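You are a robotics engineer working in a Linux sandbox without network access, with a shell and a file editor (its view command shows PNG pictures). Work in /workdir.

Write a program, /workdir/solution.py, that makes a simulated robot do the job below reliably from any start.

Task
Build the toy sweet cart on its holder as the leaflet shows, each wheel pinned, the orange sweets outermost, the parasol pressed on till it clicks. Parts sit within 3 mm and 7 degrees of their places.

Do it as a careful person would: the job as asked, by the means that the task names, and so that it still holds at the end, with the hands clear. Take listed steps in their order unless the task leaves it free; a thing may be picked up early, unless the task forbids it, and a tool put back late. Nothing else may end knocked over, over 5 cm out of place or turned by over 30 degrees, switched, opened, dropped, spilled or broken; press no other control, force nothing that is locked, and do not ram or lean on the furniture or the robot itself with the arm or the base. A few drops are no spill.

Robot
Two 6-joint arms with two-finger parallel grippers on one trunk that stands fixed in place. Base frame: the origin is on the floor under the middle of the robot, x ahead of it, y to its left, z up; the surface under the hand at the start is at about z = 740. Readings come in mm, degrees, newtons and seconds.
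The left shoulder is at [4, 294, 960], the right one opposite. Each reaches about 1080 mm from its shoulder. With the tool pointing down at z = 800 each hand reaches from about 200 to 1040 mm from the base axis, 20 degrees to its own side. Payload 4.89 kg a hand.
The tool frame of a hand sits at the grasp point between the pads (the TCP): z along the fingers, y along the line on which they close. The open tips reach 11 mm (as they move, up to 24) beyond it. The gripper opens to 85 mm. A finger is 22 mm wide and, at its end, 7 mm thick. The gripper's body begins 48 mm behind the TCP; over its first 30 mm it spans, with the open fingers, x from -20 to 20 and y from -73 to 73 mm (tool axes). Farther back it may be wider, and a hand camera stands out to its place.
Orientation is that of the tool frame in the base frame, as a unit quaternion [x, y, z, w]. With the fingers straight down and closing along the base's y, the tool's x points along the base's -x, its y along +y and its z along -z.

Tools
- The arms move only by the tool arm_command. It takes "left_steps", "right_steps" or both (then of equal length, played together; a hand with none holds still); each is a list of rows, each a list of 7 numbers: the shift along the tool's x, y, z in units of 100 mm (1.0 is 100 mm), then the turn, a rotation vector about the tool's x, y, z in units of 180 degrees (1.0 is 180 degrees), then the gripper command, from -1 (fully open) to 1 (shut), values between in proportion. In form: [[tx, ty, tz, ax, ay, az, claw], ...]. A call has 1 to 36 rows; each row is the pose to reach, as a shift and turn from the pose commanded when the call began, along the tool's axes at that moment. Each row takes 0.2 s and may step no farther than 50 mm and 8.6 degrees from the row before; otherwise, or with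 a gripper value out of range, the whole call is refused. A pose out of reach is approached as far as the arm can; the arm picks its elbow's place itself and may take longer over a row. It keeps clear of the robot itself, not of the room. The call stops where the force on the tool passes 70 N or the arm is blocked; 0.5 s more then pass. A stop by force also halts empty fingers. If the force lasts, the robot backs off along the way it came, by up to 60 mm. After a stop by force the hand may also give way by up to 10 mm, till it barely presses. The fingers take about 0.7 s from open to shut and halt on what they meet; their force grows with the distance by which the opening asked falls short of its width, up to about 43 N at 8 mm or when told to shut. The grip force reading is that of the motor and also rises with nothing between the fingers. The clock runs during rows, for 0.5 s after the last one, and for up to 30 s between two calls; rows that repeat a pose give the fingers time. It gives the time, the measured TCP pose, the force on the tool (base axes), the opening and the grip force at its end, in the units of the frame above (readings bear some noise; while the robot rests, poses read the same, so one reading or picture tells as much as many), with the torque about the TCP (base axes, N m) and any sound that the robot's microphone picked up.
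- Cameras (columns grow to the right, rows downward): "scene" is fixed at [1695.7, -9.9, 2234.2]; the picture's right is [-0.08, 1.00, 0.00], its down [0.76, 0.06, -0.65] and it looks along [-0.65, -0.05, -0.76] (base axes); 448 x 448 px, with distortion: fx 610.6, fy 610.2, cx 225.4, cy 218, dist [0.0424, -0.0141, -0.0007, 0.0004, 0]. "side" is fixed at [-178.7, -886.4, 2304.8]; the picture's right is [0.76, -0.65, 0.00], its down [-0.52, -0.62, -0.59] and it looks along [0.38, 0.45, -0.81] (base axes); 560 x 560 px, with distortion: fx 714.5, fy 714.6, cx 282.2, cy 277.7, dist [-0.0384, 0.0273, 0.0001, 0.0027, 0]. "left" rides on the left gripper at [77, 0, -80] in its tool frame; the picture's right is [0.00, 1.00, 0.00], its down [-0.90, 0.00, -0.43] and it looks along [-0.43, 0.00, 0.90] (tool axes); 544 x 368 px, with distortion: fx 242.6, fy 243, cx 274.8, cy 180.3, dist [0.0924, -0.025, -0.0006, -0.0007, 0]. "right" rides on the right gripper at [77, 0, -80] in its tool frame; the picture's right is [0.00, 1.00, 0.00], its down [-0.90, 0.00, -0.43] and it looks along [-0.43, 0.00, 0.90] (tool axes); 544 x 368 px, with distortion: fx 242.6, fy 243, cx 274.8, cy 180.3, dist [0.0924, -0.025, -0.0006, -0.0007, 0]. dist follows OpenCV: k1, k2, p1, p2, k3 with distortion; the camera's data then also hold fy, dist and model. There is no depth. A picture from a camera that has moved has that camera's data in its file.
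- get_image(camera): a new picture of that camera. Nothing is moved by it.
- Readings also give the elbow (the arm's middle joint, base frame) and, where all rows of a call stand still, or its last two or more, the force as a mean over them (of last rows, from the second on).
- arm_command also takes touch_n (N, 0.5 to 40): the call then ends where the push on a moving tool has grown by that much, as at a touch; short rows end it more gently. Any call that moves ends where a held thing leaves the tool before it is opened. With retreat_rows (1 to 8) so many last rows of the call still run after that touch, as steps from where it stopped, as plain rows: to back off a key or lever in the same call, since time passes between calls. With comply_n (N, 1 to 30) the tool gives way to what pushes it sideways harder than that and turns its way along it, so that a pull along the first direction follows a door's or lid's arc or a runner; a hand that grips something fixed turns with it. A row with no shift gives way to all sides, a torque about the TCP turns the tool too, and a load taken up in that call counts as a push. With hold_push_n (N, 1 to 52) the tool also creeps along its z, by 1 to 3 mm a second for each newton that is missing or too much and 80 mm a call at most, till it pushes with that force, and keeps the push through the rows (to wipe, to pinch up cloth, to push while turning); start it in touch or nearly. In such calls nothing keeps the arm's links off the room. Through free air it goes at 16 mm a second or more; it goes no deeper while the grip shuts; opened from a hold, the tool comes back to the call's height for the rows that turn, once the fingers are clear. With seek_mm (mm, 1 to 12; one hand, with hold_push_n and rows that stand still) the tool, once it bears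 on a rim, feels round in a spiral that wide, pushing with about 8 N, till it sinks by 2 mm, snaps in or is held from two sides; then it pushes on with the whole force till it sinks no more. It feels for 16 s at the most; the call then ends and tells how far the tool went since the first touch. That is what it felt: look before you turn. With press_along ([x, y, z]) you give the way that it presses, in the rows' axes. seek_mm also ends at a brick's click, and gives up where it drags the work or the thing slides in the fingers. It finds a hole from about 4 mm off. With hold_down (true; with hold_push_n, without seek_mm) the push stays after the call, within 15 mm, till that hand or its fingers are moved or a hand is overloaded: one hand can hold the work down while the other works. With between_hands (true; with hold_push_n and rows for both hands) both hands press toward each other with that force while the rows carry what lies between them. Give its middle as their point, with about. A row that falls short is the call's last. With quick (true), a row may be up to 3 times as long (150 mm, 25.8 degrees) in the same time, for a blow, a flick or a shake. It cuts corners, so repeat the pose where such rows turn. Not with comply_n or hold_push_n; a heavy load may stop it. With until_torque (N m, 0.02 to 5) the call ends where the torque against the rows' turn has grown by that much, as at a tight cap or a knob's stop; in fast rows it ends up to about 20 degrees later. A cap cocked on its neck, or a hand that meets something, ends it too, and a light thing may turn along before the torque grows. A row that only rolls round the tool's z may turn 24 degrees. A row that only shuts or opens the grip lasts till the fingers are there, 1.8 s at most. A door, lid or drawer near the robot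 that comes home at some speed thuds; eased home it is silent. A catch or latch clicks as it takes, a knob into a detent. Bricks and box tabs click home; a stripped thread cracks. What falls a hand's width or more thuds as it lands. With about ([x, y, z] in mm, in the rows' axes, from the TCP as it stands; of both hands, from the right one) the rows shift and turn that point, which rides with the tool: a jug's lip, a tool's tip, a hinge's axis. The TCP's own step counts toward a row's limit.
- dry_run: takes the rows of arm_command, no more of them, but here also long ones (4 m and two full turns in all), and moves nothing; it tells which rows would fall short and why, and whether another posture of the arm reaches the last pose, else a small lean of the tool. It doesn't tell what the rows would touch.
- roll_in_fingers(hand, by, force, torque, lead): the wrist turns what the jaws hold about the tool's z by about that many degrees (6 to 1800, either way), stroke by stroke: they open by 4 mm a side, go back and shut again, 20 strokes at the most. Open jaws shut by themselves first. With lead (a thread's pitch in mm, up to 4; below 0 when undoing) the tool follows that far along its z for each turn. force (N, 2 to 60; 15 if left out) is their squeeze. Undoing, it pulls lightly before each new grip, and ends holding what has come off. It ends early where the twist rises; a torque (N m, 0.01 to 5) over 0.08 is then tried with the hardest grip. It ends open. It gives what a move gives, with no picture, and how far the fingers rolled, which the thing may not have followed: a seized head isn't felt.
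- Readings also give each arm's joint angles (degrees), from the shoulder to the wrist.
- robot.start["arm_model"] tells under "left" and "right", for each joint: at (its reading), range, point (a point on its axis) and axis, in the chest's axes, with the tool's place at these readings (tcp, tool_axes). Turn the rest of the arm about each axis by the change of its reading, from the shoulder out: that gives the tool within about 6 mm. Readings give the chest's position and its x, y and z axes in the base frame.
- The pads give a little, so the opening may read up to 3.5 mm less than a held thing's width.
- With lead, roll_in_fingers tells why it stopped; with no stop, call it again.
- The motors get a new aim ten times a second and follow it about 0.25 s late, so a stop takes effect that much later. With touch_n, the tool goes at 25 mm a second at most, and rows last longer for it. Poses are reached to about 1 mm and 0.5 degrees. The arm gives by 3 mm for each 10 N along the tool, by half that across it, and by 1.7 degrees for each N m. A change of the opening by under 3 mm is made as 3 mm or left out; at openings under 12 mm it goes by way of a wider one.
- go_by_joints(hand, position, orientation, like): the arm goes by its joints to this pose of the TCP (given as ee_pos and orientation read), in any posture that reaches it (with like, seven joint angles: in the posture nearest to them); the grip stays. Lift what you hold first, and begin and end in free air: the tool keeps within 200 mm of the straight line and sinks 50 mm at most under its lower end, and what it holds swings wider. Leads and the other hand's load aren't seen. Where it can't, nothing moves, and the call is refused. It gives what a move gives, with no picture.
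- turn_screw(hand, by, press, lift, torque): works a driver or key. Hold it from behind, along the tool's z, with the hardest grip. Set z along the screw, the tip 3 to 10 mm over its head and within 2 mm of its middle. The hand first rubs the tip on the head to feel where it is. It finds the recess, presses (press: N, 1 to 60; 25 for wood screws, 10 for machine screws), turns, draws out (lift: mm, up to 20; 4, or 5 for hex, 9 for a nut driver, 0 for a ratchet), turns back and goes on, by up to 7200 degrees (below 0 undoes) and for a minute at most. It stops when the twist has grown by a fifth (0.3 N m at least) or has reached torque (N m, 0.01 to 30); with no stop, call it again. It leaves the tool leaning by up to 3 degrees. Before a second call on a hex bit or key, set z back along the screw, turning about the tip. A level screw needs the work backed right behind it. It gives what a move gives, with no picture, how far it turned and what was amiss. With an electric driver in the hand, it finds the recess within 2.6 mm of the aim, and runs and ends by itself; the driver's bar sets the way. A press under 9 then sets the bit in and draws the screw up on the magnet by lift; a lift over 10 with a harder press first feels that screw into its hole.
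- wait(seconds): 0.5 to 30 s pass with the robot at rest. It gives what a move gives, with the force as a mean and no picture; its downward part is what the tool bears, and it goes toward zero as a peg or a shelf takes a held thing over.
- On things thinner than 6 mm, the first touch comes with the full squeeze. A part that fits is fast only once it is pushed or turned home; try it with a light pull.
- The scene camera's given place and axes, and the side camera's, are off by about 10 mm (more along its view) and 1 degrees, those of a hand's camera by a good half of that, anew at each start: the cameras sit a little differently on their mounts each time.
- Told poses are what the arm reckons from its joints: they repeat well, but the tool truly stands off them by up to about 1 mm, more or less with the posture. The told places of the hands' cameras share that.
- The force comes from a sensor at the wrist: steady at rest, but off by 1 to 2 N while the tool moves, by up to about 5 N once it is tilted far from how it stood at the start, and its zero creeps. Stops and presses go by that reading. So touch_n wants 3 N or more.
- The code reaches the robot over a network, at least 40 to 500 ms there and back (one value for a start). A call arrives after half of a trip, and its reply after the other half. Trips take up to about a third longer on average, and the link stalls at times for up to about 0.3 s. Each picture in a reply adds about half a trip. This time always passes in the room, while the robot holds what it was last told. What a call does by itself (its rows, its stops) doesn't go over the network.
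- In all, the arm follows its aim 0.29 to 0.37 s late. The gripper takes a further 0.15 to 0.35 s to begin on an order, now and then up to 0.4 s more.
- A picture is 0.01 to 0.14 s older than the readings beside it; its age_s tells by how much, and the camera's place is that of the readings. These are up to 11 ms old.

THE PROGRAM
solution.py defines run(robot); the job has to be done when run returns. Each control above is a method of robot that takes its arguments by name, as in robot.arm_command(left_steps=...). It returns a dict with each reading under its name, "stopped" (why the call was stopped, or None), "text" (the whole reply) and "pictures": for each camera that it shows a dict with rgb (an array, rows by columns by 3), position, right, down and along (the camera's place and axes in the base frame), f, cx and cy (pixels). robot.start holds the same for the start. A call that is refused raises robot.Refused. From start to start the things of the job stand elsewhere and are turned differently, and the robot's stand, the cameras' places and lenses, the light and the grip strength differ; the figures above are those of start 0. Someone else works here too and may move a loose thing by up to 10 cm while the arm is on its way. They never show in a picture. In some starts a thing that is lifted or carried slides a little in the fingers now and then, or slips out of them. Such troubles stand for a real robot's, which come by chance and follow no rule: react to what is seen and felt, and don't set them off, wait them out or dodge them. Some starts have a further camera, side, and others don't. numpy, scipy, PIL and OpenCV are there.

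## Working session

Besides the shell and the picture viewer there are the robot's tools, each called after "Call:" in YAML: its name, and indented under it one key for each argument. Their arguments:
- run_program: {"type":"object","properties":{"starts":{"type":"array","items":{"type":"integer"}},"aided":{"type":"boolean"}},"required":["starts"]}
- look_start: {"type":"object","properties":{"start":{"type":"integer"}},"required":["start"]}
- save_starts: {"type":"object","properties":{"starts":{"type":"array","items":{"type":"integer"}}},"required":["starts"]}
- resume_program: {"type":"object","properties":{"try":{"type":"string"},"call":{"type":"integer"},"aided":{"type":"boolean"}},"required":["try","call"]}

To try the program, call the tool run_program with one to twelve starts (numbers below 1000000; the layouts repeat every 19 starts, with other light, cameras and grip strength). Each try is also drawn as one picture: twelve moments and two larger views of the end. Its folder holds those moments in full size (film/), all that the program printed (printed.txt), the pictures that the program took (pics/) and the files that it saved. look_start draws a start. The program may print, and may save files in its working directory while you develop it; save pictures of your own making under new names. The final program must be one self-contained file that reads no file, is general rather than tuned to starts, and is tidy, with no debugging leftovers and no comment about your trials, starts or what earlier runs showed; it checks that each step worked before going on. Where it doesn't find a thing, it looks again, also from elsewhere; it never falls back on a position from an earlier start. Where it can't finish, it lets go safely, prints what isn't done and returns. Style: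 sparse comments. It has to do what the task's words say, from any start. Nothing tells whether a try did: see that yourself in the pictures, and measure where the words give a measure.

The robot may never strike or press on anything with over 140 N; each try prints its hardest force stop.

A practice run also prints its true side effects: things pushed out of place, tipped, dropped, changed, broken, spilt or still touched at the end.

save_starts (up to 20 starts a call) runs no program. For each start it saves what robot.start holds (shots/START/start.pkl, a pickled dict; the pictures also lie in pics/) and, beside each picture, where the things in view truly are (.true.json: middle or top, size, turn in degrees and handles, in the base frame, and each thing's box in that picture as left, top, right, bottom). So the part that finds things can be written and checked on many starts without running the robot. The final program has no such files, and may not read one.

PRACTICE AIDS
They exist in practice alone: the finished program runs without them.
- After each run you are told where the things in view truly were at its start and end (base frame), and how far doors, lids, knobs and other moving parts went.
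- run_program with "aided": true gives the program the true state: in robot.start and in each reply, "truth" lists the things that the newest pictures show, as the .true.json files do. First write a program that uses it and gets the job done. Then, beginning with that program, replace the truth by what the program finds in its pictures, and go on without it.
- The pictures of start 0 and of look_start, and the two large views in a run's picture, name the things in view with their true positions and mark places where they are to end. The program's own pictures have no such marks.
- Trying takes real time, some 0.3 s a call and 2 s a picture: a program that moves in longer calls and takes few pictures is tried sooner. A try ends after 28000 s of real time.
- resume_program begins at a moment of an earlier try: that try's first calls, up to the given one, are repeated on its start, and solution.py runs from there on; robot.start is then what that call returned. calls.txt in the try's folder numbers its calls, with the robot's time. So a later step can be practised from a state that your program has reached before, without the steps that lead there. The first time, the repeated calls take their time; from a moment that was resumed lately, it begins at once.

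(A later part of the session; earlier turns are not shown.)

```bash
cd /workdir; cat src/g_job.py
```

```text
# ---------------------------------------------------------------- the job

CHASSIS_VIEWS = ((90, 78, 230), (0, 50, 260), (-60, 42, 250), (-90, 80, 230), (-120, 42, 250), (-160, 64, 240))
POKES = ((0, 0), (1, 0), (-1, 0), (2, 0), (-2, 0), (0, 1), (0, -1), (3, 0), (-3, 0), (1, 1), (-1, -1), (1, -1), (-1, 1))


def standing_spreads(thing, sideways, yaw):
    spins = thing.kind.round and abs(thing.place[2, 2]) > 0.95
    return sideways, sideways, 0.5, 0.3, 0.3, 0.01 if spins else yaw


def split(legs, length):
    """The legs up to a length along them, and the rest."""
    near, far = [], []
    for leg in legs:
        share = np.clip(length / max(norm(leg), 1e-6), 0, 1)
        near += [leg * share] * int(share > 0)
        far += [leg * (1 - share)] * int(share < 1)
        length -= norm(leg)
    return near, far


class Job:
    def __init__(self, robot):
        self.hands = [Hand(robot, name) for name in ("left", "right")]
        self.steps = leaflet_steps()
        self.things = []
        self.parked = set()
        self.moves = 0

    @property
    def chassis(self):
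        return self.things[0]

    def room(self, hand):
        return Room(without(self.things, hand.held), spare=0)

    # ---- moving

    def go(self, hand, tool, onward=()):
        """Travels through free air, with the other hand out of the way."""
        for other in without(self.hands, hand):
            self.park(other)
        self.parked.discard(hand)
        self.travel(hand, tool, onward)

    def park(self, hand):
        if hand not in self.parked:
            middle = self.chassis.place[1, 3] if self.things else 0
            self.travel(hand, shift(350, hand.side * min(580, 670 + hand.side * middle), 1090) @ DOWNWARD)
            self.parked.add(hand)

    def travel(self, hand, tool, onward=()):
        if len(self.things) < 2:
            poses = hand.line(hand.aim, tool)
        else:
            self.back_out(hand)
            poses = self.room(hand).route(hand, hand.aim, tool, hand.opening, hand.load)
        if poses is None:
            hand.barred += onward
            raise Trouble("no free way")
        if onward:
            hand.rehearse(poses + list(onward))
        if hand.follow(poses):
            raise Trouble("the arm was stopped on its way" if hand.holds() or not hand.held else "it slipped out")

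    def back_out(self, hand):
        room = self.room(hand)
        if hand.tool[2, 3] < TABLE + 140 or room.gaps(hand, hand.aim, hand.opening, hand.load).min() < TIGHT:
            way = room.way_out(hand, hand.aim, hand.opening, hand.load)
            inward = unit((hand.base - hand.aim[:3, 3]) * (1, 1, 0))
            self.walk(hand, way[1] if way else [-30 * hand.aim[:3, 2], 50 * Z + 30 * inward], guard=None if way else 12)

    def walk(self, hand, legs, end=None, guard=None, pace=20.0):
        """Straight legs; given an end pose, the legs that lead up from it, walked backward."""
        if end is None:
            corners = [moved(hand.aim, offset) for offset in np.cumsum(legs, axis=0)]
        else:
            corners = [moved(end, sum(legs[:k], np.zeros(3))) for k in range(len(legs))][::-1]
        if hand.move(*corners, pace=pace, **({"touch_n": guard} if guard else {})):
            raise Trouble("the hand was stopped" if hand.holds() or not hand.held else "it slipped out")

    # ---- looking

    def look(self, hand, target, distance, azimuth, elevation):
        """A list with the view from there, or an empty one if the hand can't get there."""
        tool = view_pose(np.asarray(target, float), distance, azimuth, elevation)
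        if not hand.reaches(tool) or (len(self.things) > 1 and self.room(hand).gaps(hand, tool, WIDE).min() < 24):
            return []
        hand.set_opening(WIDE)
        try:
            self.go(hand, tool)
        except Trouble:
            return []
        return [hand.picture()]

    def survey(self):
        views = []
        for hand in self.hands:
            own = self.look(hand, (640, 30 * hand.side, 790), 380, 0, 76)
            for x, y in itertools.product((540, 760), (0, 200, -200)):
                self.things = self.things or list(filter(None, [find_chassis(own[-1:])]))
                own += [] if self.things else self.look(hand, (x, y, 790), 380, 0, 76)
            if not self.things:
                raise Trouble("the chassis is not to be seen")
            views += self.look_over_table(hand, 0)
            for tilt in (0, 8):
                for azimuth, elevation, distance in () if hand.calibrated else CHASSIS_VIEWS:
                    own += self.look(hand, self.chassis.place[:3, 3] + 50 * Z, distance + 3 * tilt,
                                     azimuth * hand.side + 2 * tilt, min(elevation + tilt, 80))
                if hand.calibrated or calibrate(hand, own[-7:], self.chassis):
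                    break
            else:
                raise Trouble(f"the {hand.name} camera's views don't agree")
            log("cal", hand.dbg, self.chassis.place[:3, 3])  #dbg
            views += own + self.look_over_table(hand, 1)
        for view in views:
            view.mask_fingers()
        self.chassis.place = max((self.chassis.place @ turn(Z, flip) for flip in (0, 180)),
                                 key=lambda place: Fit(CHASSIS.shape, place, own, [0.3] * 6, (2,)).score)
        for kind in FIXTURES + PARTS:
            self.things += search(kind, views, self.things, kind.count, 0.6 if kind in BYSTANDERS else 0.8)
        for kind in without(FIXTURES, *BYSTANDERS) + list(PARTS):
            for _ in range(self.missing(kind)):
                (self.find_anywhere if kind in PARTS else self.hunt)(Thing(kind, pose()), views)
        for kind in FIXTURES + PARTS:
            log(kind.name, [(round(getattr(t, "score", 0), 2), t.centre.round(1)) for t in self.things if t.kind is kind])  #dbg

    def look_over_table(self, hand, crosswise):
        if crosswise:
            sights = [((650, y * hand.side, TABLE), 350, -90 * hand.side, 76) for y in (110, 310, 510)]
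        else:
            sights = [((x, 320 * hand.side, TABLE), d, 0, 76) for x, d in ((860, 390), (650, 320), (420, 320))]
        return [view for sight in sights for view in self.look(hand, *sight)]

    def missing(self, kind):
        return kind.count - sum(t.kind is kind for t in self.things)

    def look_round(self, target, count=3, distance=210, subject=None):
        """Views of a spot from several sides, none of them hidden by other things than the subject."""
        views = []
        near = [t for t in without(self.things, subject) if norm(t.centre - target) < t.shape.radius + 150
                and not (subject is self.chassis and t.seat)]
        for hand in sorted(self.hands, key=lambda h: h in self.parked):
            sights = []
            for azimuth, elevation in itertools.product(range(0, 360, 30), (75, 58, 42, 30)):
                tool = view_pose(target, distance, azimuth, elevation)
                eye = (tool @ MOUNT)[:3, 3]
                hidden = np.mean([any((t.shape.entry(apply(inv(t.place), eye), apply(inv(t.place), [target + d])) < 0.97).any()
                                      for t in near) for d in (0, 9 * X, -9 * X, 9 * Y, -9 * Y)])
                low = tool[2, 3] < TABLE + 150 and norm((target - self.chassis.centre)[:2]) > 200
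                if hidden < 0.7 and not low and hand.reaches(tool):
                    sights.append((unit(eye - target), tool, hidden, azimuth, elevation))
            while sights and len(views) < count:
                def worth(sight):
                    apart = min((angle_between(sight[0], v.pose[:3, 3] - target) for v in views), default=0)
                    return min(apart, 55) - 60 * sight[2] + sight[4] / 5 - angle_of(inv(hand.tool) @ sight[1]) / 8
                best = max(range(len(sights)), key=lambda k: worth(sights[k]))
                views += self.look(hand, target, distance, *sights.pop(best)[3:])
        return views

    def doubted(self, view, spot, reach=200):
        """Loose things near a spot that the view should show where they are thought to be, but doesn't."""
        found = []
        for thing in self.things[1:]:
            others = without(self.things, thing)
            if (thing.seat is None and thing is not view.hand.held and thing.kind not in BYSTANDERS
                    and norm((thing.centre - spot)[:2]) < reach and view.share_seen(thing.shape, thing.place, others) > 0.6):
                fit = Fit(thing.shape, thing.place, [view], standing_spreads(thing, 1.5, 2), (3, 2), others=others)
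                if fit.seen > 25 and fit.score < 0.25:
                    log("doubt", thing.kind.name, thing.centre, fit.score, fit.seen)  #dbg
                    found.append(thing)
        return found

    def find_again(self, thing):
        """Looks for a thing round where it was last, then ever farther. Returns the views."""
        spot = np.r_[thing.centre[:2], TABLE + 15]
        self.things = without(self.things, thing)
        holders = [t for t in self.things if (t.kind, thing.kind) in NESTS and overlap(t, thing) > 0.01]
        views = []
        for count, distance in ((3, 240), (4, 300)):
            views += self.look_round(spot, count, distance)
            for holder in holders:
                for found in search(holder.kind, views, without(self.things, holder), 1, 0.7):
                    holder.place = found.place
            if self.claim(thing, views, 0.8) or self.claim_seated(thing, views) or self.hunt(thing, views):
                return views
        self.find_anywhere(thing)
        return views

    def look_about(self, part):
        """Finds a part again, and also the things near it that are no longer where they were."""
        views = self.find_again(part)
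        for thing in {thing for view in views for thing in self.doubted(view, part.centre)}:
            self.find_again(thing)

    def find_anywhere(self, thing, views=()):
        views = list(views) or [view for hand in self.hands for k in (0, 1) for view in self.look_over_table(hand, k)]
        for spots in ((), ((90, 0), (-90, 0)), ((0, -70), (0, 70)), ((150, 0), (-180, 0), (0, -270), (0, 270))):
            for x, y in spots:
                views += self.look_round(apply(self.chassis.place, (x, y, 10)), 3, 250)
            if self.claim(thing, views, 0.8) or self.claim_seated(thing, views) or self.hunt(thing, views):
                return

    def hunt(self, thing, views):
        """Takes a closer look at whatever might be the thing. True if it is found."""
        guesses = search(thing.kind, views, self.things, 2, 0.45)
        return any(self.claim(thing, self.look_round(guess.centre, 3, 250), 0.68) for guess in guesses)

    def claim(self, thing, views, least):
        for found in search(thing.kind, views, self.things, 1, least):
            log("found", thing.kind.name, found.centre, found.score)  #dbg
            thing.place = found.place
            self.things.append(thing)
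        return thing in self.things

    def claim_seated(self, thing, views):
        """True if the thing has dropped into one of its seats."""
        for seat in self.open_seats():
            there = Thing(seat.kind, self.chassis.place @ seat.place)
            if seat.kind is thing.kind is not PARASOL and sum(
                    self.in_seat(there, view) > 0.45 for view in best_views(there.shape, there.place, views, self.things, 3)) > 1:
                thing.place, thing.seat, seat.part = there.place, seat, thing
                self.things.append(thing)
                return True
        return False

    def sight_chassis(self, view):
        """The chassis as this view sees it, free of the arm's own error."""
        fit = Fit(CHASSIS.shape, self.chassis.place, [view], (1, 1, 0.8, 0.2, 0.2, 0.25), (3, 2, 1.5),
                  frame=pose(view.tool[:3, 3]), others=self.things[1:])
        log("chassis", fit.change, round(fit.score, 2), fit.seen)  #dbg
        return fit.place if fit.score > 0.4 else self.chassis.place

    def sight_load(self, hand, view):
        """Finds how the part sits in the fingers now. Along the line of sight that can't be seen."""
        part, place = hand.held, view.tool @ hand.gripped
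        pads = (view.tool @ shift(z=fingertip(hand.opening) - 8))[:3, 3]
        ray = unit(pads - view.pose[:3, 3])
        frame = pose(pads, np.c_[np.cross(view.tool[:3, 1], ray), view.tool[:3, 1], ray])
        loose = 2 if part.kind in (ORANGE, WHITE) else 0.6
        starts = [moved(frame @ turn(Y, tilt) @ inv(frame) @ place, -drop * Z) for tilt in (0, 7, -7) for drop in (0, 3, 6, 10)]
        fit, *slid = (Fit(part.shape, start, [view], (0.6, 0.6, 0.15, loose, 0.7, loose), (3, 2, 1.5), frame) for start in starts)
        log("load", fit.change, round(fit.score, 2), fit.seen, np.array([f.score for f in slid]))  #dbg
        slid = max(slid, key=lambda fit: fit.score)
        if slid.score > max(fit.score + 0.15, 0.45) and slid.seen > 30:
            fit, hand.gripped = slid, inv(view.tool) @ slid.place
            log("SLID", part.kind.name, fit.place[:3, 3] - place[:3, 3], angle_of(inv(place) @ fit.place))  #dbg
        part.place = fit.place
        hand.load.place = inv(view.tool) @ fit.place

    def check_hold(self, hand):
        if not hand.holds():
            raise Trouble("it isn't in the fingers")

    def in_seat(self, part, view):
        """How well a view agrees with the part sitting in its seat."""
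        place = self.sight_chassis(view) @ inv(self.chassis.place) @ part.place
        fit = Fit(part.shape, place, [view], (0.6, 0.6, 0.8, 1.5, 1.5, 0.3), (2, 1.5), place, without(self.things, part))
        log("seated", part.kind.name, fit.change, round(fit.score, 2), fit.seen)  #dbg
        return fit.score if fit.seen > 14 else 0

    def confirm(self, part, views):
        """Makes sure that a part is in its seat; if it isn't, finds where it is."""
        if any(self.in_seat(part, view) > 0.42 for view in views):
            return
        views = self.look_round(part.centre, 3, 190, subject=part)
        if any(self.in_seat(part, view) > 0.36 for view in views):
            return
        fit = Fit(part.shape, part.place, views, (4, 4, 8, 8, 8, 4), (9, 6, 4, 3, 2, 1.5), part.place, without(self.things, part))
        log("astray", fit.change, round(fit.score, 2), fit.seen)  #dbg
        if fit.score > 0.4 and norm(fit.change[:3]) < 2.2 and norm(fit.change[3:5]) < 5:
            return
        print(f"The {part.kind.name} isn't in its seat.")
        part.seat.part = None
        if fit.score > 0.4:
            part.place = fit.place
        else:
            part.seat = None
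            self.find_again(part)

    # ---- handling

    def take(self, move):
        """Picks a part up. False if things no longer stand as planned."""
        hand, part, stop = move.hand, move.part, move.take
        near, far = split(stop.empty, 62)
        hand.set_opening(stop.opening)
        self.go(hand, moved(stop.tool, sum(stop.empty)), [stop.tool])
        hand.rehearse((hand.line(hand.aim, move.leave.top) or [move.leave.top]) + [move.leave.tool])
        self.walk(hand, far, moved(stop.tool, sum(near)), pace=35)
        view = hand.picture()
        fit = Fit(part.shape, part.place, [view], standing_spreads(part, 2.5, 5), (5, 3, 2, 1.5), others=without(self.things, part))
        log("take", fit.change, round(fit.score, 2), fit.seen)  #dbg
        changed = without(self.doubted(view, part.centre), part) + [part] * int(fit.seen > 12 and fit.score < 0.3)
        for thing in changed:
            self.find_again(thing)
        if changed:
            return False
        change = fit.place @ inv(part.place) if fit.seen > 12 else pose()
        part.place = change @ part.place
        if norm(fit.change[:3]) > 4:
            return False
        tool = change @ stop.tool
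        self.walk(hand, near, tool, guard=7, pace=10)
        hand.grip(stop.grasp.width - SQUEEZE)
        error = inv(hand.tool) @ tool
        hand.held, hand.grasp = part, stop.grasp
        hand.gripped = shift(error[0, 3], 0, error[2, 3]) @ stop.grasp.load
        hand.load = Thing(part.kind, hand.gripped)
        log("grip", hand.opening, hand.squeeze, untwist(error), hand.force)  #dbg
        self.check_hold(hand)
        part.seat = None
        self.walk(hand, [stop.rise] + stop.loaded)
        self.check_hold(hand)
        return True

    def bring(self, hand, stop, short):
        """Carries the load to where its way in begins, or this much short of that."""
        near, far = split(stop.loaded, short)
        self.go(hand, stop.top)
        self.check_hold(hand)
        self.walk(hand, far, moved(stop.tool, stop.rise + sum(near, np.zeros(3))), pace=30)
        self.check_hold(hand)
        self.sight_load(hand, hand.picture())
        return near

    def let_go(self, hand, stop):
        hand.grip(max(stop.opening, stop.grasp.width + 8))
        hand.held.place = stop.place
        hand.held, hand.load = None, None
        self.walk(hand, split(stop.empty, 62)[0], pace=15)

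    def set_down(self, hand, stop):
        part = hand.held
        near = self.bring(hand, stop, 30)
        tool = stop.place @ inv(hand.load.place)
        if angle_of(inv(tool) @ stop.tool) > 8 or not stop.grasp.true:
            tool = stop.tool
        if not hand.move(*(moved(tool, sum(near[:k], 6 * Z)) for k in reversed(range(len(near)))), touch_n=5):
            hand.move(moved(tool, -2 * Z), pace=1.5, touch_n=3)
        self.let_go(hand, stop)
        part.asides += 1
        fit = Fit(part.shape, part.place, [hand.picture()], standing_spreads(part, 6, 15), (8, 5, 3, 2, 1.5),
                  others=without(self.things, part))
        log("down", fit.change, round(fit.score, 2), fit.seen)  #dbg
        if fit.score > 0.45:
            part.place = fit.place
        else:
            self.find_again(part)

    def line_up(self, hand, seat, spin):
        """Steers the load over its seat by sight. Returns the tool pose that has it home."""
        for _ in range(3):
            view = hand.picture()
            self.sight_load(hand, view)
            goal, place = self.sight_chassis(view) @ shift(z=seat.lift) @ seat.place @ spin, hand.held.place
            if seat.kind.round:
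                goal = pose(goal[:3, 3], (swing(place[:3, 2], goal[:3, 2]) @ place)[:3, :3])
            home = goal @ inv(hand.load.place)
            error = untwist(inv(place) @ goal @ shift(z=seat.travel))
            log("line", error)  #dbg
            if norm(error[:3]) < 2.5 and norm(error[3:]) < 2:
                break
            hand.move(moved(home, goal[:3, 2] * seat.travel), pace=5, touch_n=5)
        return home

    def insert(self, hand, seat, home, pokes):
        """Feels for the way in, mostly along the line of sight, and pushes the part home. True if it got there."""
        def left():
            return (hand.tool[:3, 3] - home[:3, 3]) @ up

        def poke(offset):
            above = [moved(hand.aim, up * (seat.travel - 1 - left())), *[moved(home, offset + up * (seat.travel - 1))] * 2]
            if not hand.move(*above, pace=5, touch_n=12):
                hand.move(moved(home, offset - up * 5), pace=2.5, touch_n=5)
            log("poke", offset, round(left(), 2), hand.force - free, untwist(inv(home) @ hand.tool))  #dbg
            self.check_hold(hand)
            return left(), offset

        up, free = (self.chassis.place @ seat.place)[:3, 2], hand.force
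        across = unit(np.cross(up, hand.held.centre - (hand.tool @ MOUNT)[:3, 3]))
        if seat.kind is WHEEL:
            across = np.cross(up, Z)
        levels = []
        for a, b in pokes:
            levels.append(poke(seat.play * (a * np.cross(across, up) + b * across)))
            # A part that has slid down in the fingers meets both the rim and the bottom early.
            slide = np.clip(max(level for level, _ in levels) - seat.depth, 0, 5.5)
            entered = min(seat.depth - 3.5, 0.72 * seat.depth) + slide
            lowest, offset = min(levels, key=lambda level: level[0])
            if lowest < entered:
                break
        if left() > lowest + 2:
            poke(offset)
        for force in (8, 12, 12) if left() < entered else ():
            if left() > 2:
                side = hand.force - free
                offset = offset + 0.15 * (side - up * (side @ up))
                hand.move(moved(home, offset + up * (left() + 1)), moved(home, offset - up * 5), pace=2.5, touch_n=force)
                log("push", force, round(left(), 2), hand.force - free, untwist(inv(home) @ hand.tool))  #dbg
        # Within a deep seat, a part that has slid is home without having met the rim.
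        if left() < max(3.8 + slide, min(seat.depth - 6, 6.5)) or (seat.kind is PARASOL and left() < entered):
            return True
        hand.move(moved(home, offset + up * seat.travel), pace=5)
        return False

    def press_on(self, hand, home):
        for force in (20, 30, 40):
            if not hand.clicked:
                hand.move(moved(home, -19 * Z), pace=2, touch_n=force)
                log("press", hand.clicked, hand.force, untwist(inv(home) @ hand.tool))  #dbg
        if not hand.clicked:
            hand.move(moved(home, 30 * Z), pace=5)
            raise Trouble("it didn't click")

    def mount(self, hand, stop, seat):
        part = hand.held
        near = self.bring(hand, stop, 15)
        self.walk(hand, near, moved(stop.place @ inv(hand.load.place), stop.rise), guard=6, pace=5)
        hand.clicked = False
        # A poke that misses may tip the part in the fingers, so it is sighted anew after a few.
        for pokes in np.array_split(POKES, 7 if seat.kind is WHEEL else 2):
            home = self.line_up(hand, seat, inv(self.chassis.place @ seat.place) @ stop.place)
            if self.insert(hand, seat, home, pokes):
                break
        else:
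            raise Trouble("it doesn't go in")
        if seat.kind is PARASOL:
            self.press_on(hand, home)
        part.seat, seat.part = seat, part
        self.let_go(hand, stop)
        self.confirm(part, [hand.picture()])

    def rake(self, move):
        hand, stop, pushed = move.hand, move.leave, move.pushed
        self.walk(hand, self.bring(hand, stop, 40), stop.tool, guard=6, pace=5)
        stopped = hand.move(moved(stop.tool, move.push), pace=2.5, touch_n=6)
        way = hand.tool[:3, 3] - stop.tool[:3, 3]
        log("rake", stopped, way, hand.force)  #dbg
        self.walk(hand, [-5 * unit(move.push)], pace=5)
        pushed.place = moved(pushed.place, way * (1, 1, 0))
        pushed.failures.append(None)
        self.put_away(move, [pushed])
        self.find_again(pushed)

    def put_away(self, move, shunned=()):
        self.back_out(move.hand)
        takes = [(0, move.hand, move.take)] * (move.take.grasp.rest is not None)
        found = Planner(self.hands, self.things).aside(move.part, takes=takes, shunned=shunned)
        self.set_down(move.hand, found[1].leave if found else move.take)

    def release(self, hand):
        """Lowers what is held till it touches, and lets go."""
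        if hand.holds():
            hand.move(moved(hand.aim, Z * (TABLE + 12 - hand.aim[2, 3])), pace=5, touch_n=4)
        if hand.held is not None:
            hand.held.place = hand.tool @ hand.load.place
            hand.held, hand.load = None, None
            hand.grip(hand.grasp.width + 10)

    def recover(self, move):
        """Sets down what is still held, and looks where things are now."""
        if move.hand.holds():
            with suppress(Trouble):
                self.put_away(move)
        self.release(move.hand)
        if move.part.seat is None and move.part in self.things:
            self.look_about(move.part)
        if move.pushed in self.things:
            self.find_again(move.pushed)

    def carry_out(self, move):
        log("MOVE", move.part.kind.name, move.hand.name, "seat" if move.seat else "rake" if move.pushed else "aside",  #dbg
            (move.part.centre - self.chassis.place[:3, 3]).round(), (move.leave.place[:3, 3] - self.chassis.place[:3, 3]).round(),  #dbg
            round(angle_between(move.take.tool[:3, 2], -Z)), round(angle_between(move.leave.tool[:3, 2], -Z)))  #dbg
        self.moves += 1
        if self.moves > 70:
            raise Trouble("too many things went wrong")
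        try:
            if not self.take(move):
                return
            if move.seat:
                self.mount(move.hand, move.leave, move.seat)
            elif move.pushed:
                self.rake(move)
            else:
                self.set_down(move.hand, move.leave)
        except Trouble as trouble:
            print(f"The {move.part.kind.name}: {trouble}.")
            move.part.failures.append((move.hand, move.take.grasp))
            if move.pushed:
                move.pushed.failures.append(None)
            self.recover(move)

    def review(self):
        """Looks the cart over from several sides."""
        views = self.look_round(self.chassis.place[:3, 3] + 90 * Z, 4, 270, subject=self.chassis)
        for seat in sum(self.steps, []):
            if seat.part is not None:
                self.confirm(seat.part, views)

    def clear_off(self):
        for hand in self.hands:
            with suppress(Trouble):
                self.release(hand)
        for hand in self.hands * 2:
            with suppress(Trouble):
                self.park(hand)

    def open_seats(self):
        """The empty seats of the first step that isn't done."""
        return next(filter(None, ([seat for seat in seats if seat.part is None] for seats in self.steps)), [])

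    def take_stock(self, kinds):
        """Looks afresh for the loose parts of some kinds, and for whatever has moved near them."""
        for hand in self.hands:
            hand.barred.clear()
        for part in [t for t in self.things if t.kind in kinds and t.seat is None]:
            part.asides = 0
            self.look_about(part)

    def build(self):
        self.survey()
        while move := Planner(self.hands, self.things).early_move(self.steps):
            self.carry_out(move)
        impasses = 0
        while seats := self.open_seats():
            kinds = {seat.kind for seat in seats}
            for kind in kinds:
                if self.missing(kind):
                    self.find_anywhere(Thing(kind, pose()))
            if move := Planner(self.hands, self.things).next_move(seats):
                self.carry_out(move)
            elif (impasses := impasses + 1) < 3:
                self.take_stock(kinds)
            else:
                raise Trouble(f"no way to fit a {seats[0].kind.name}")
            if not self.open_seats():
                self.review()


def run(robot):
    job = Job(robot)
    try:
        job.build()
    except Trouble as trouble:
        print(f"Stopped: {trouble}")
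    finally:
        job.clear_off()
    for seat in sum(job.steps, []):
        if seat.part is None:
            print(f"Not done: the {seat.kind.name} at {seat.place[:2, 3].round()} on the cart.")
```

```bash
cd /workdir; cat src/f_plan.py | head -330
```

```text
# ---------------------------------------------------------------- grasps and seats

class Grasp:
    """A tool pose in the part's frame. Only a true grasp holds the part well enough to fit it.

    A skew grasp spans more than the part's width, and turns the part as the fingers shut.
    Rest is the number of the rest in which this grasp can set the part down.
    """

    def __init__(self, tool, width, cost, true, span=None, settled=None, rest=0):
        self.tool, self.width, self.cost, self.true, self.rest = tool, width, cost, true, rest
        self.span = width if span is None else span
        self.load = inv(tool if settled is None else settled)


def over(x, low, lean, yaw, width):
    """The tool over a spot along x, with the pads' lowest corner this low."""
    edge = 11 * np.clip(lean / 40, -1, 1)
    height = low + (11 - abs(edge)) * abs(np.sin(np.radians(lean)))
    return shift(x, 0, height) @ turn(Z, yaw) @ turn(Y, lean) @ shift(-edge, 0, fingertip(width)) @ DOWNWARD


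def grasps(place, width, spots, low, leans, yaw=0, true=True, cost=0.0):
    return [Grasp(inv(place) @ over(x, low, lean, yaw, width) @ turn(Z, roll), width, cost + abs(x - spots[0]) / 20, true)
            for x, lean, roll in itertools.product(spots, leans, (0, 180))]


def workable(tools):
    """Which of some tool poses point down enough, and close nearly level."""
    return (tools[:, 2, 2] < -0.39) & (np.abs(tools[:, 2, 1]) < 0.55)


def upright(kind, place):
    """The same place, with a round part spun so that its x points up."""
    if kind.round and abs(place[2, 2]) < 0.95:
        return place @ turn(Z, heading(place[2, :2]))
    return place


def with_rests(kind, choice):
    """Notes for each grasp the first of the part's rests in which it can set the part down."""
    for grasp in choice:
        corners = gripper(round(grasp.width + 8)).corners.reshape(-1, 3)
        grasp.rest = None
        for k, rest in reversed(list(enumerate(kind.rests))):
            tools = upright(kind, rest.place) @ np.array(kind.turns) @ grasp.tool
            lows = (np.c_[tools[:, 2, 0], -np.abs(tools[:, 2, 1]), tools[:, 2, 2]] @ corners.T).min(1) + tools[:, 2, 3]
            if (workable(tools) & (lows > 0.7)).any():
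                grasp.rest = k
    return choice


@cache
def makeshift_grasps(kind):
    """A wide spread of grasps that just serve to draw a part out of a tight place."""
    # rest, yaw, width, range of spots, range of heights, most skew, most bank, cost, number
    sweet = [(0, 0, 30, (0, 0), (2, 11), 8, 20, 1, 150), (1, 0, 30, (-20, -15), (2, 8), 45, 0, 1, 200)]
    families = {
        PIN: [(0, 0, 12, (-13, -4), (1.2, 1.6), 48, 5, 1, 1800)], ORANGE: sweet, WHITE: sweet,
        SHORT: [(0, 0, 9, (-21, 21), (3, 22), 50, 0, 1, 1200), (0, 90, 56, (0, 0), (3, 22), 15, 0, 3, 600),
                (2, 0, 32, (-19, 19), (1.2, 1.6), 30, 0, 1, 300)],
        LONG: [(0, 0, 9, (-67, 67), (3, 22), 35, 0, 1, 1800), (2, 0, 32, (-67, 67), (1.2, 1.6), 25, 0, 1, 400)]}
    found, random = end_to_end_grasps() if kind is PIN else [], np.random.default_rng(0)
    for k, face, width, spots, lows, most, bank, cost in (f[:-1] for f in families.get(kind, ()) for _ in range(f[-1])):
        rest, x = kind.rests[k].place, random.uniform(*spots)
        skew, roll = random.uniform(-most, most), random.uniform(-bank, bank) * random.integers(2)
        lean = 66 * random.uniform() ** 0.6 * random.choice((-1, 1))
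        settled = over(0, random.uniform(*lows), lean, face, width) @ turn(Z, roll + 180 * (lean < random.uniform(-40, 40)))
        settled = moved(settled, (x, 0, (width / 2 + 13) * abs(settled[2, 1])))
        tool = shift(x) @ turn(Z, skew) @ shift(-x) @ settled
        between = apply(inv(tool) @ rest, kind.shape.skin(1.5))
        between = between[(np.abs(between[:, 0]) < 12) & (between[:, 2] < fingertip(width) + 1), 1]
        if len(between) > 30:
            tool, span = tool @ shift(y=(between.min() + between.max()) / 2), max(np.ptp(between), width)
            found.append(Grasp(inv(rest) @ tool, width, cost + abs(skew) / 15 + abs(roll) / 6, False, span,
                               inv(rest) @ settled, k))
    return found


def wheel_grasps():
    """Those are better in which the camera sees the wheel's face, and so its height."""
    found = (grasps(lying(28), 56, (0,), 16, (0, 12, -12, 25, -25, 45, -45))
             + grasps(shift(z=11), 56, (0,), 2, (45, 35, 55), cost=1)
             + grasps(shift(z=11), 56, (0,), 2, (0, 20), true=False))
    for grasp in found:
        grasp.cost += 2.5 * ramp(abs(grasp.tool[2, :3] @ unit(MOUNT[:3, 3])), 0.6, 0.4)
    return found


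def board_grasps(spots):
    return grasps(pose(), 9, spots, 15, (0, 20, -20, 40, -40, 55, -55))


def sweet_grasps():
    return (grasps(pose(), 30, (0,), 9, (0, 20, 40, 55, 65))
            + grasps(lying(15.1), 30, (-21,), 3, (-45, -35, -55), cost=1)
            + grasps(lying(15.1), 30, (-17,), 3, EITHER_WAY, true=False, cost=1))


def flat_grasps(board, spots):
    """Across a board that lies flat; those that lean can stand it on its end."""
    return grasps(board.rests[2].place, 32, spots, 1.5, (45, -45, 35, -35, 55, -55, 0, 20, -20), true=False, cost=1)


def end_to_end_grasps():
    """For a pin that lies across the only way to it."""
    rest, found = PIN.rests[0].place, []
    for lean, skew, roll in itertools.product((20, 35, 45, 52, 58, 64), (0, 5, -5, 10, -10), (0, 180)):
        for way in (1, -1):
            tool = over(-way * max(lean - 45, 0) / 8, 1.2, way * lean, 0, 30) @ turn(Z, roll)
            tool = shift(8) @ turn(Z, skew) @ shift(-10) @ turn(Z, 90) @ tool
            found.append(Grasp(inv(rest) @ tool, 30, 3 + abs(skew) / 5, False, 31))
    return found


EITHER_WAY = (0, 25, -25, 45, -45, 60, -60)
GRASPS = {
    WHEEL: wheel_grasps(),
    PIN: (grasps(lying(6), 12, (-12,), 1.5, (-45, -38, -52))
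          + grasps(lying(6), 12, (-8,), 1.5, EITHER_WAY, true=False)),
    SHORT: (board_grasps((0, 16, -16)) + grasps(pose(), 56, (0,), 15, EITHER_WAY, 90, cost=2)
            + grasps(turn(Z, 90) @ SHORT.rests[2].place, 56, (10,), 1.5, (45,), cost=2) + flat_grasps(SHORT, (0, 18.7, -18.7))),
    LONG: board_grasps((0, 25, -25, 45, -45, 62, -62)) + flat_grasps(LONG, (9.3, -9.3, 27.8, -27.8, 46.3, -46.3, 64.8, -64.8)),
    ORANGE: sweet_grasps(), WHITE: sweet_grasps(),
    POLE: (grasps(pose(), 12, (0,), POLE_LENGTH - 24, (0, 20, 40))
           + grasps(lying(6), 12, (-POLE_LENGTH + 25,), 1.5, (-45, -35, -55), cost=1)
           + grasps(lying(6), 12, (-POLE_LENGTH / 2,), 1.5, EITHER_WAY, true=False)),
    PARASOL: grasps(pose(), 15, (0,), 26, (0, 15))}
GRASPS = {kind: with_rests(kind, choice) for kind, choice in GRASPS.items()}


class Seat:
    """Where a part belongs on the chassis. It comes in along its own z, by this depth."""

    def __init__(self, kind, place, depth, play=1.0):
        self.kind, self.place, self.depth, self.play = kind, place, depth, play
        self.travel = depth + 7
        self.lift = 1.3 if kind is WHEEL else 0
        self.part = None


def leaflet_steps():
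    corners = list(itertools.product((-1, 1), repeat=2))
    return [
        [Seat(WHEEL, shift(s * AXLE[0], side * 66.3, AXLE[1]) @ turn(Z, -90 * side) @ lying(0), 41, 2) for s, side in corners],
        [Seat(PIN, shift(s * AXLE[0], side * PIN_HOLE, AXLE[1] + 6), 13, 1.4) for s, side in corners],
        [Seat(SHORT, shift(s * 92, 0, DECK - 7) @ turn(Z, 90), 7) for s in (-1, 1)],
        [Seat(kind, shift(s * x, 0, DECK - 7), 7) for kind, x in ((WHITE, 30), (ORANGE, 64)) for s in (-1, 1)],
        [Seat(LONG, shift(0, s * 37, DECK - 7), 7) for s in (-1, 1)],
        [Seat(POLE, shift(z=DECK - 7), 21)],
        [Seat(PARASOL, shift(z=177.2), 14.5, 1.5)]]


# ---------------------------------------------------------------- keeping clear

FAR = 32.0
ROOMY = 22.0
TIGHT = 1.2
ARM_RADIUS = 60.0


def crowding(gaps):
    return (np.maximum(8 - gaps, 0) ** 2).sum() / 8


def along_chain(chain, count=5):
    t = np.linspace(0, 1, count)[:, None, None]
    return (chain[:-1] * (1 - t) + chain[1:] * t).reshape(-1, 3)


class Room:
    """The things that a hand has to keep clear of. A load is a Thing placed in the tool frame."""

    def __init__(self, things, spare=4):
        self.spare = spare
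        points = np.vstack([apply(t.place, t.kind.skin) for t in things] + [np.zeros((1, 3))])
        self.points = np.ascontiguousarray(points.T, np.float32)
        self.tree = cKDTree(points, balanced_tree=False)
        self.middle = next((t.place[1, 3] for t in things if t.kind is CHASSIS), 0.0)

    def within(self, frame, low, high):
        """The points near a box in a frame, as three rows of coordinates in that frame."""
        back = inv(frame).astype(np.float32)
        points = back[:3, :3] @ self.points + back[:3, 3:]
        near = (points > np.float32(low - FAR)[:, None]) & (points < np.float32(high + FAR)[:, None])
        return points[:, near[0] & near[1] & near[2]]

    def gaps(self, hand, tool, opening, load=None):
        """The room left round the fingers, round the rest of the arm and round the load."""
        links, up = gripper(round(opening)), tool[2, :3]
        heights = tool[2, 3] - TABLE + (links.corners @ (up[0], -abs(up[1]), up[2])).min(1)
        if heights.min() < 0.7 or not hand.reaches(tool, self.spare):
            return np.zeros(3)
        near = self.within(tool, np.array([-57, -75, -150]), np.array([99, 75, 24]))
        links = np.minimum(links.distances(near), heights + 6) - links.margin
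        arm = along_chain(hand.posture(tool)[1])
        arm = min(self.tree.query(arm, distance_upper_bound=ARM_RADIUS + FAR)[0].min(),
                  arm[:, 2].min() - TABLE, 780 - np.abs(arm[:, 1] - self.middle).max()) - ARM_RADIUS
        carried = FAR if load is None else self.gap_round(load.shape, tool @ load.place)
        return np.minimum([links[:3].min(), min(links[3:].min(), arm), carried], FAR)

    def gap_round(self, shape, place):
        near = self.within(place, shape.points.min(0), shape.points.max(0)).T
        lowest = apply(place, shape.points)[:, 2].min() - TABLE
        return min(shape.distance(near).min() if len(near) else FAR, lowest + 8)

    def sweep(self, hand, tool, legs, opening, load=None):
        """The least gaps along some straight legs, or None if they are too tight."""
        least = self.gaps(hand, tool, opening, load)
        needed, gaps = np.array([TIGHT, TIGHT, min(TIGHT, least[2] - 0.4)]), least
        for leg in legs:
            left = norm(leg)
            while left > 0 and (least >= needed).all():
                step = min(left, max(gaps.min(), 4))
                tool, left = moved(tool, unit(leg) * step), left - step
                gaps = self.gaps(hand, tool, opening, load)
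                least = np.minimum(least, gaps)
        return least if (least >= needed).all() else None

    def way_out(self, hand, tool, opening, load=None):
        """The cost and the legs of the best way from a pose up into free air, or None."""
        back = -tool[:3, 2]
        ways = [[65 * back], [30 * back], []]
        if load is not None:
            ways = [[], [65 * back]]
        ways += [[3 * Z, length * turn(Z, heading(back) + a)[:3, 0]]
                 for length in (35, 70, 110) for a in (0, 25, -25, 50, -50, 90, -90)]
        floor, best = crowding(self.gaps(hand, tool, opening, load)), None
        for k, legs in enumerate(ways):
            if best is not None and best[0] < floor + 0.07 * k + 0.3:
                break
            legs = legs + [Z * max(TABLE + 150 - tool[2, 3] - sum(leg[2] for leg in legs), 20)]
            gaps = self.sweep(hand, tool, legs, opening, load)
            if gaps is not None and (best is None or crowding(gaps) + 0.07 * k < best[0]):
                best = crowding(gaps) + 0.07 * k, legs
        return best

    def route(self, hand, start, end, opening, load=None):
        """Poses from one free pose to another, straight or over the top; or None."""
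        def lifted(tool, height, pulls):
            inward = unit((hand.base - tool[:3, 3]) * (1, 1, 0))
            for pull in pulls:
                leg = Z * max(height - tool[2, 3], 0) + inward * pull
                if not leg.any() or self.sweep(hand, tool, [leg], opening, load) is not None:
                    return moved(tool, leg)
            return None

        for pulls, height in itertools.product(((0, 50, 110), (-90, 0), (160, 0)), (0, 930, 990, 1060, 1130)):
            a, b = lifted(start, height, pulls), lifted(end, height, pulls)
            if a is None or b is None:
                continue
            rise, fall = ([] if np.array_equal(p, q) else hand.line(p, q) for p, q in ((start, a), (b, end)))
            midway = shift(520, (a[1, 3] + b[1, 3]) / 2, max(a[2, 3], b[2, 3])) @ DOWNWARD
            for corners in () if rise is None or fall is None else ([a, b], [a, midway, b]):
                lines = [hand.line(p, q) for p, q in zip(corners, corners[1:])]
                if None not in lines and all(self.gaps(hand, p, opening, load).min() >= ROOMY for p in [a] + sum(lines, [])):
                    return rise + sum(lines, []) + fall
        return None


# ---------------------------------------------------------------- planning a move

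def cheapest(options, limit=np.inf, enough=3):
    """Options are pairs of a least cost and a function that returns (cost, result) or None."""
    best = None
    for floor, work_out in sorted(options, key=lambda option: option[0])[:30]:
        if floor >= limit - 0.4 or (enough <= 0 and floor >= limit - 2.5):
            break
        found = work_out()
        enough -= found is not None
        if found is not None and found[0] < limit:
            best, limit = found, found[0]
    return best


class Stop:
    """A pose at which the hand takes or leaves a part, with its ways up, empty and loaded."""

    def __init__(self, place, grasp, opening, rise, empty, loaded):
        self.place, self.grasp, self.opening = place, grasp, opening
        self.tool = place @ grasp.tool
        self.rise, self.empty, self.loaded = rise, empty, loaded
        self.top = moved(self.tool, rise + sum(loaded))


class Site:
    """The stops at one place of a part. It leaves by rise before it is free to go any way."""

    def __init__(self, kind, place, others, rise=np.zeros(3), seated=False):
        self.kind, self.place, self.rise, self.seated = kind, upright(kind, place), rise, seated
        self.room = Room(others)
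        self.with_part = Room(others + [Thing(kind, place)])
        self.places = self.place @ np.array(kind.turns[:24 if seated else None])
        self.known, self.starts = {}, {}

    def options(self, hand, grasp):
        if (hand, grasp) not in self.starts:
            found = []
            tools = self.places @ grasp.tool
            tips = tools[:, 2, 3] + tools[:, 2, 2] * fingertip(grasp.width) - np.abs(tools[:, 2, :2]) @ (11, grasp.width / 2 + 9)
            for k in np.flatnonzero(workable(tools) & (tips > TABLE)):
                tool, lean = tools[k], np.degrees(np.arccos(min(-tools[k, 2, 2], 1)))
                if not hand.reaches(tool):
                    continue
                strain = (lean / 60 + 3 * abs(tool[2, 1]) + max(-tool[2, 0], 0)
                          + 3 * ramp(hand.spare(tool), 20, 4))
                shut = self.room.gaps(hand, tool, grasp.width)
                for spare, extra in () if shut.min() < TIGHT else ((4, 0),) if self.seated else ((8, 0), (3.5, 1)):
                    opening = min(grasp.span + 2 * spare, WIDE)
                    gaps = np.minimum(self.room.gaps(hand, tool, opening), shut)
                    if gaps.min() >= TIGHT:
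                        found.append((strain + extra + crowding(gaps), strain + extra, self.places[k], opening))
                    if gaps.min() >= 8:
                        break
            self.starts[hand, grasp] = found
        return self.starts[hand, grasp]

    def floor(self, hand, grasp):
        return min((option[0] for option in self.options(hand, grasp)), default=np.inf)

    def best(self, hand, grasp):
        def work_out(floor, strain, place, opening):
            tool, load = place @ grasp.tool, Thing(self.kind, grasp.load)
            if self.room.sweep(hand, tool, [self.rise], grasp.width) is None:
                return None
            empty = self.with_part.way_out(hand, tool, opening)
            loaded = empty and self.room.way_out(hand, moved(tool, self.rise), grasp.width, load)
            if not loaded:
```

```bash
cd /workdir; sed -n 331,600p src/f_plan.py
```

```text
                return None
            return (max(floor, strain + empty[0]) + loaded[0] / 2,
                    Stop(place, grasp, opening, self.rise, empty[1], loaded[1]))

        if (hand, grasp) not in self.known:
            options = sorted(self.options(hand, grasp), key=lambda option: option[0])[:5]
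            self.known[hand, grasp] = cheapest([(o[0], partial(work_out, *o)) for o in options], enough=1)
        return self.known[hand, grasp]


class Move:
    """Takes a part to a seat, or aside, or to where it pushes another part along."""

    def __init__(self, hand, part, take, leave, seat=None, pushed=None, push=None):
        self.hand, self.part, self.take, self.leave = hand, part, take, leave
        self.seat, self.pushed, self.push = seat, pushed, push


def without(things, *gone):
    return [t for t in things if t not in gone]


def site_of(part, things):
    others = without(things, part)
    if part.seat is not None:
        return Site(part.kind, part.place, others, part.place[:3, 2] * part.seat.travel)
    racked = any(overlap(part, t) > 0.01 for t in others if nested(t, part))
    return Site(part.kind, part.place, others, Z * 26.0 * racked)


def in_the_way(part, seat, chassis):
    place = chassis.place @ seat.place
    return any(Room([part]).gap_round(seat.kind.shape, place @ shift(z=z)) < 6 for z in np.linspace(0, seat.travel, 4)
               if norm(part.centre - place[:3, 3]) < 200)


class Planner:
    """Plans moves among things that stand still. The first thing is the chassis."""

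    def __init__(self, hands, things):
        self.hands, self.things, self.chassis = hands, things, things[0]
        self.loose = [t for t in things if t.kind in PARTS and (t.seat is None or t.seat.part is not t)]
        self.goals, self.sites = {}, {}

    def site(self, part):
        if part not in self.sites:
            self.sites[part] = site_of(part, self.things)
        return self.sites[part]

    def linked(self, part, hand, take, leave):
        """Whether there is a way from the one stop to the other."""
        load = Thing(part.kind, take.grasp.load)
        return self.site(part).room.route(hand, take.top, leave.top, take.grasp.width, load) is not None

    def goal(self, seat, part):
        """The site of a seat once the part is picked up; None while another is in the way."""
        place = self.chassis.place @ seat.place
        near = part if norm(part.centre - place[:3, 3]) < 220 else None
        if (seat, near) not in self.goals:
            others = without(self.things, near)
            blocked = any(in_the_way(t, seat, self.chassis) for t in without(self.loose, near))
            self.goals[seat, near] = None if blocked else Site(seat.kind, place, others, place[:3, 2] * seat.travel, True)
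        return self.goals[seat, near]

    def effort(self, part, site, hand, grasp):
        across = max(hand.side * (self.chassis.place[1, 3] - site.place[1, 3]), 0)
        return grasp.cost + 1.5 * part.failures.count((hand, grasp)) + across / 150

    def direct(self, part, seats, limit=np.inf, site=None):
        """The cost and the move that takes a part to one of the seats; or None."""
        def work_out(hand, grasp, seat, cost):
            take = site.best(hand, grasp)
            leave = take and self.goal(seat, part).best(hand, grasp)
            if leave and self.linked(part, hand, take[1], leave[1]):
                return cost + take[0] + leave[0], Move(hand, part, take[1], leave[1], seat)
            return None

        site, options = site or self.site(part), []
        for hand, grasp, seat in itertools.product(self.hands, GRASPS[part.kind], seats):
            cost = self.effort(part, site, hand, grasp)
            goal = grasp.true and seat.kind is part.kind and cost + site.floor(hand, grasp) < limit and self.goal(seat, part)
            if goal:
                cost += norm(site.place[:2, 3] - goal.place[:2, 3]) / 400
                options.append((cost + site.floor(hand, grasp) + goal.floor(hand, grasp),
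                                partial(work_out, hand, grasp, seat, cost)))
        return cheapest(options, limit)

    def takes(self, part):
        """For each hand the cost and the stop of the best way to take a part, the cheapest first."""
        def work_out(hand, grasp, cost):
            take = site.best(hand, grasp)
            return take and (cost + take[0], hand, take[1])

        def best(hand, choice):
            costs = [(grasp, self.effort(part, site, hand, grasp) + 2.5 * grasp.rest) for grasp in choice if grasp.rest is not None]
            return cheapest([(cost + site.floor(hand, grasp), partial(work_out, hand, grasp, cost)) for grasp, cost in costs])

        site = self.site(part)
        found = [best(hand, GRASPS[part.kind]) for hand in self.hands]
        if not any(take and take[0] < 6 for take in found):
            found += [best(hand, makeshift_grasps(part.kind)) for hand in self.hands]
        return sorted(filter(None, found), key=lambda take: take[0])

    def free_spots(self, part, shunned):
        """Spots on the table, off the chassis and clear of other things, the handiest first."""
        grid = np.stack(np.meshgrid(np.arange(-180, 200, 20), np.arange(-480, 481, 20)), -1).reshape(-1, 2)
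        grid = grid[np.abs(grid).max(1) > 150 + part.shape.radius] + self.chassis.place[:2, 3]
        clear = cKDTree(self.site(part).room.points[:2].T).query(grid)[0] - part.shape.radius
        worth = np.minimum(clear, 70) - 0.1 * norm(grid - part.centre[:2], axis=1) - 1000 * (clear < 12)
        worth -= 0.15 * np.abs(grid[:, 1] - self.chassis.place[1, 3]) + 0.3 * np.maximum(440 - grid[:, 0], 0)
        for thing in shunned:
            worth -= np.maximum(200 + part.shape.radius - norm(grid - thing.centre[:2], axis=1), 0)
        while worth.max() > -500:
            spot = grid[worth.argmax()]
            worth[norm(grid - spot, axis=1) < 90] = -1000
            yield spot

    def aside(self, part, seats=(), takes=None, shunned=()):
        """The cost and the move that sets a part down where it is easy to take to one of the seats."""
        best, others = None, without(self.things, part)
        for k, spot in enumerate(itertools.islice(self.free_spots(part, shunned), 8)):
            takes = self.takes(part) if takes is None else takes
            if not takes or (best is not None and best[0] < takes[0][0] + 5 + 2 * k + 7 * bool(seats)):
                break
            rests = [part.kind.rests[k] for k in {take.grasp.rest for _, _, take in takes}]
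            for place in (turn(Z, yaw) @ rest.place for rest in rests for yaw in range(0, rest.period or 1, 45)):
                site = Site(part.kind, shift(*spot, TABLE) @ place, others)
                leaves = [(cost + leave[0], Move(hand, part, take, leave[1])) for cost, hand, take in takes
                          for leave in [site.best(hand, take.grasp)] if leave]
                if leaves:
                    cost, move = min(leaves, key=lambda leave: leave[0])
                    limit = np.inf if best is None else best[0]
                    onward = self.direct(part, seats, limit - cost, site) if seats else (0,)
                    if onward and cost + onward[0] < limit and self.linked(part, move.hand, move.take, move.leave):
                        best = cost + onward[0], move
        return best

    def bare_takes(self, part):
        return Planner(self.hands, without(self.things, *without(self.loose, part))).takes(part)

    def unblocking_move(self, part):
        """Sets aside a loose part that makes this one hard to take; or None."""
        def room_left(things):
            gaps = Room(things).sweep(hand, stop.tool, stop.empty, stop.opening)
            return 0 if gaps is None else gaps.min()

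        cost = min((take[0] for take in self.takes(part)), default=np.inf)
        for bare_cost, hand, stop in self.bare_takes(part) if cost > 8 else ():
            for blocker in sorted(without(self.loose, part), key=lambda t: norm(t.centre - part.centre))[:6]:
                if bare_cost < cost - 4 and blocker.asides < 3 and room_left([blocker]) < min(room_left([]) - 0.5, 6):
                    takes = [take for take in self.takes(blocker) if take[0] < cost - 2]
                    found = self.aside(blocker, takes=takes, shunned=[part])
                    if found:
                        return found[1]
        return None

    def strokes(self, part, room):
        """Where a long board may start and how it may move to push a part into the open; the best first."""
        def openness(spot):
            low, high = room.tree.query([(*spot[:2], TABLE + height) for height in (60, 170)])[0]
            return min(low, 50) + 0.5 * min(high, 90) + 0.5 * min(norm((spot - self.chassis.centre)[:2]), 190)

        heart, found = apply(part.place, part.shape.core).mean(0), []
        for yaw, side, reach in itertools.product(range(0, 360, 10), (1, -1), (4, 10, 20)):
            frame = shift(*heart[:2], TABLE + 1.5) @ turn(Z, yaw)
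            behind = (apply(inv(frame) @ part.place, part.shape.points)[:, 1] * side).max() + 7.5
            start = frame @ shift(LONG.shape.points[:, 0].max() - reach, side * behind)
            for slant in np.radians((0, 25, 50)) if room.gap_round(LONG.shape, start) > 2 else ():
                for length in range(10, 91, 10):
                    push = frame[:3, :3] @ (-np.sin(slant), -side * np.cos(slant), 0) * length
                    if min(room.gap_round(LONG.shape, moved(start, push)), room.gap_round(part.shape, moved(part.place, push))) < 2:
                        break
                    gain = openness(heart + push * (1 - slant / 3)) - openness(heart)
                    found += [(gain + min(reach, 10) / 2, start, push)] * int(gain > 8)
        return sorted(found, key=lambda stroke: -stroke[0])

    def raking_move(self, part):
        """Pushes a part out from under the cart with the end of a long board; or None."""
        ends = [grasp for grasp in GRASPS[LONG] if grasp.true and abs(grasp.tool[0, 3]) > 45]
        for board in (t for t in without(self.loose, part) if t.kind is LONG):
            room, others = Room(without(self.things, board, part)), without(self.things, board)
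            takes = [(hand, take[1]) for hand, grasp in itertools.product(self.hands, ends)
                     for take in [self.site(board).best(hand, grasp)]
                     if take and take[0] < 8 and (hand, grasp) not in board.failures]
            for _, start, push in self.strokes(part, room)[:400] if takes else ():
                for (hand, take), flip in itertools.product(takes, LONG.turns):
                    grasp, load = take.grasp, Thing(LONG, take.grasp.load)
                    tool = start @ flip @ grasp.tool
                    if room.sweep(hand, moved(tool, push), [-push], grasp.width, load) is None:
                        continue
                    way_in = Room(others).way_out(hand, tool, grasp.width, load)
                    if way_in and room.way_out(hand, moved(tool, push), grasp.width, load):
                        leave = Stop(start @ flip, grasp, take.opening, np.zeros(3), way_in[1], way_in[1])
                        if self.linked(board, hand, take, leave):
                            return Move(hand, board, take, leave, pushed=part, push=push)
        return None

    def freeing_move(self, part, seats):
        """A move toward getting a part out of a tight place; or None."""
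        seats = [seat for seat in seats if seat.kind is part.kind]
        buried = not self.bare_takes(part) or (norm(part.centre - self.chassis.centre) < 150 and len(part.failures) % 4 == 3)
        move = self.raking_move(part) if buried else self.unblocking_move(part)
        found = None if move else self.aside(part, seats) or self.aside(part)
        return found[1] if found else move

    def next_move(self, seats):
        """The best move toward filling one of the seats: straight there, or making way for that."""
        parts = [t for t in self.loose if any(seat.kind is t.kind for seat in seats)]
        best = None
        for part in sorted(parts, key=lambda t: norm(t.centre - self.chassis.centre))[::-1]:
            best = self.direct(part, seats, best[0] if best else np.inf) or best
        for part in parts if best is None or best[0] > 15 else ():
            found = self.aside(part, seats)
            if found and (best is None or found[0] < best[0] + 3 - 4 * part.asides):
                best = found
                break
        if best:
            return (best[0] > 15 and self.unblocking_move(best[1].part)) or best[1]
        blockers = [t for t in self.loose if any(in_the_way(t, seat, self.chassis) for seat in seats)]
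        stuck = (self.freeing_move(part, seats) for part in blockers + parts if part in blockers or not self.takes(part))
        shifts = (self.aside(part) for part in parts if part.asides < 3)
        return (next(filter(None, stuck), None) or self.clearing_move(parts, seats)
                or next(filter(None, shifts), (0, None))[1])

    def clearing_move(self, parts, seats):
        """Sets aside the loose part that is nearest to one of these parts or seats."""
        spots = [t.centre for t in parts] + [apply(self.chassis.place, seat.place[:3, 3]) for seat in seats]
        away = {t: min(norm(t.centre - spot) + 999 * np.array_equal(t.centre, spot) for spot in spots) - t.shape.radius
                for t in self.loose if t.asides < 3}
        for blocker in sorted((t for t in away if away[t] < 150), key=away.get):
            found = self.aside(blocker, shunned=without(parts, blocker) + [self.chassis])
            if found:
                return found[1]
        return None

    def early_move(self, steps):
        """A move for a part that is in the way of a wheel, or that would be shut in by its turn."""
        needs = []
        for part in self.loose:
            if part.asides or len(part.failures) > 5 or norm(part.centre - self.chassis.centre) > 230:
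                continue
            k = next(k for k, seats in enumerate(steps) if any(seat.kind is part.kind for seat in seats))
            earlier = [seat for seats in steps[:k + 1] for seat in seats if seat.part is None]
            gone = {seat.kind for seats in steps[:k] for seat in seats}
            later = Planner(self.hands, [t for t in self.things if t.seat or t.kind not in gone]
                            + [Thing(seat.kind, self.chassis.place @ seat.place) for seat in earlier]).takes(part)
            blocks = any(in_the_way(part, seat, self.chassis) for seat in earlier if seat.kind is WHEEL)
            if blocks or not later or later[0][0] > 4:
                now = min((take[0] for take in self.takes(part)), default=np.inf)
                if blocks or not later or later[0][0] > now + 1.5:
                    needs.append((now, part, [seat for seat in steps[k] if seat.part is None]))
        moves = (self.freeing_move(part, seats) for _, part, seats in sorted(needs, key=lambda need: need[0]))
        return next(filter(None, moves), None)
```

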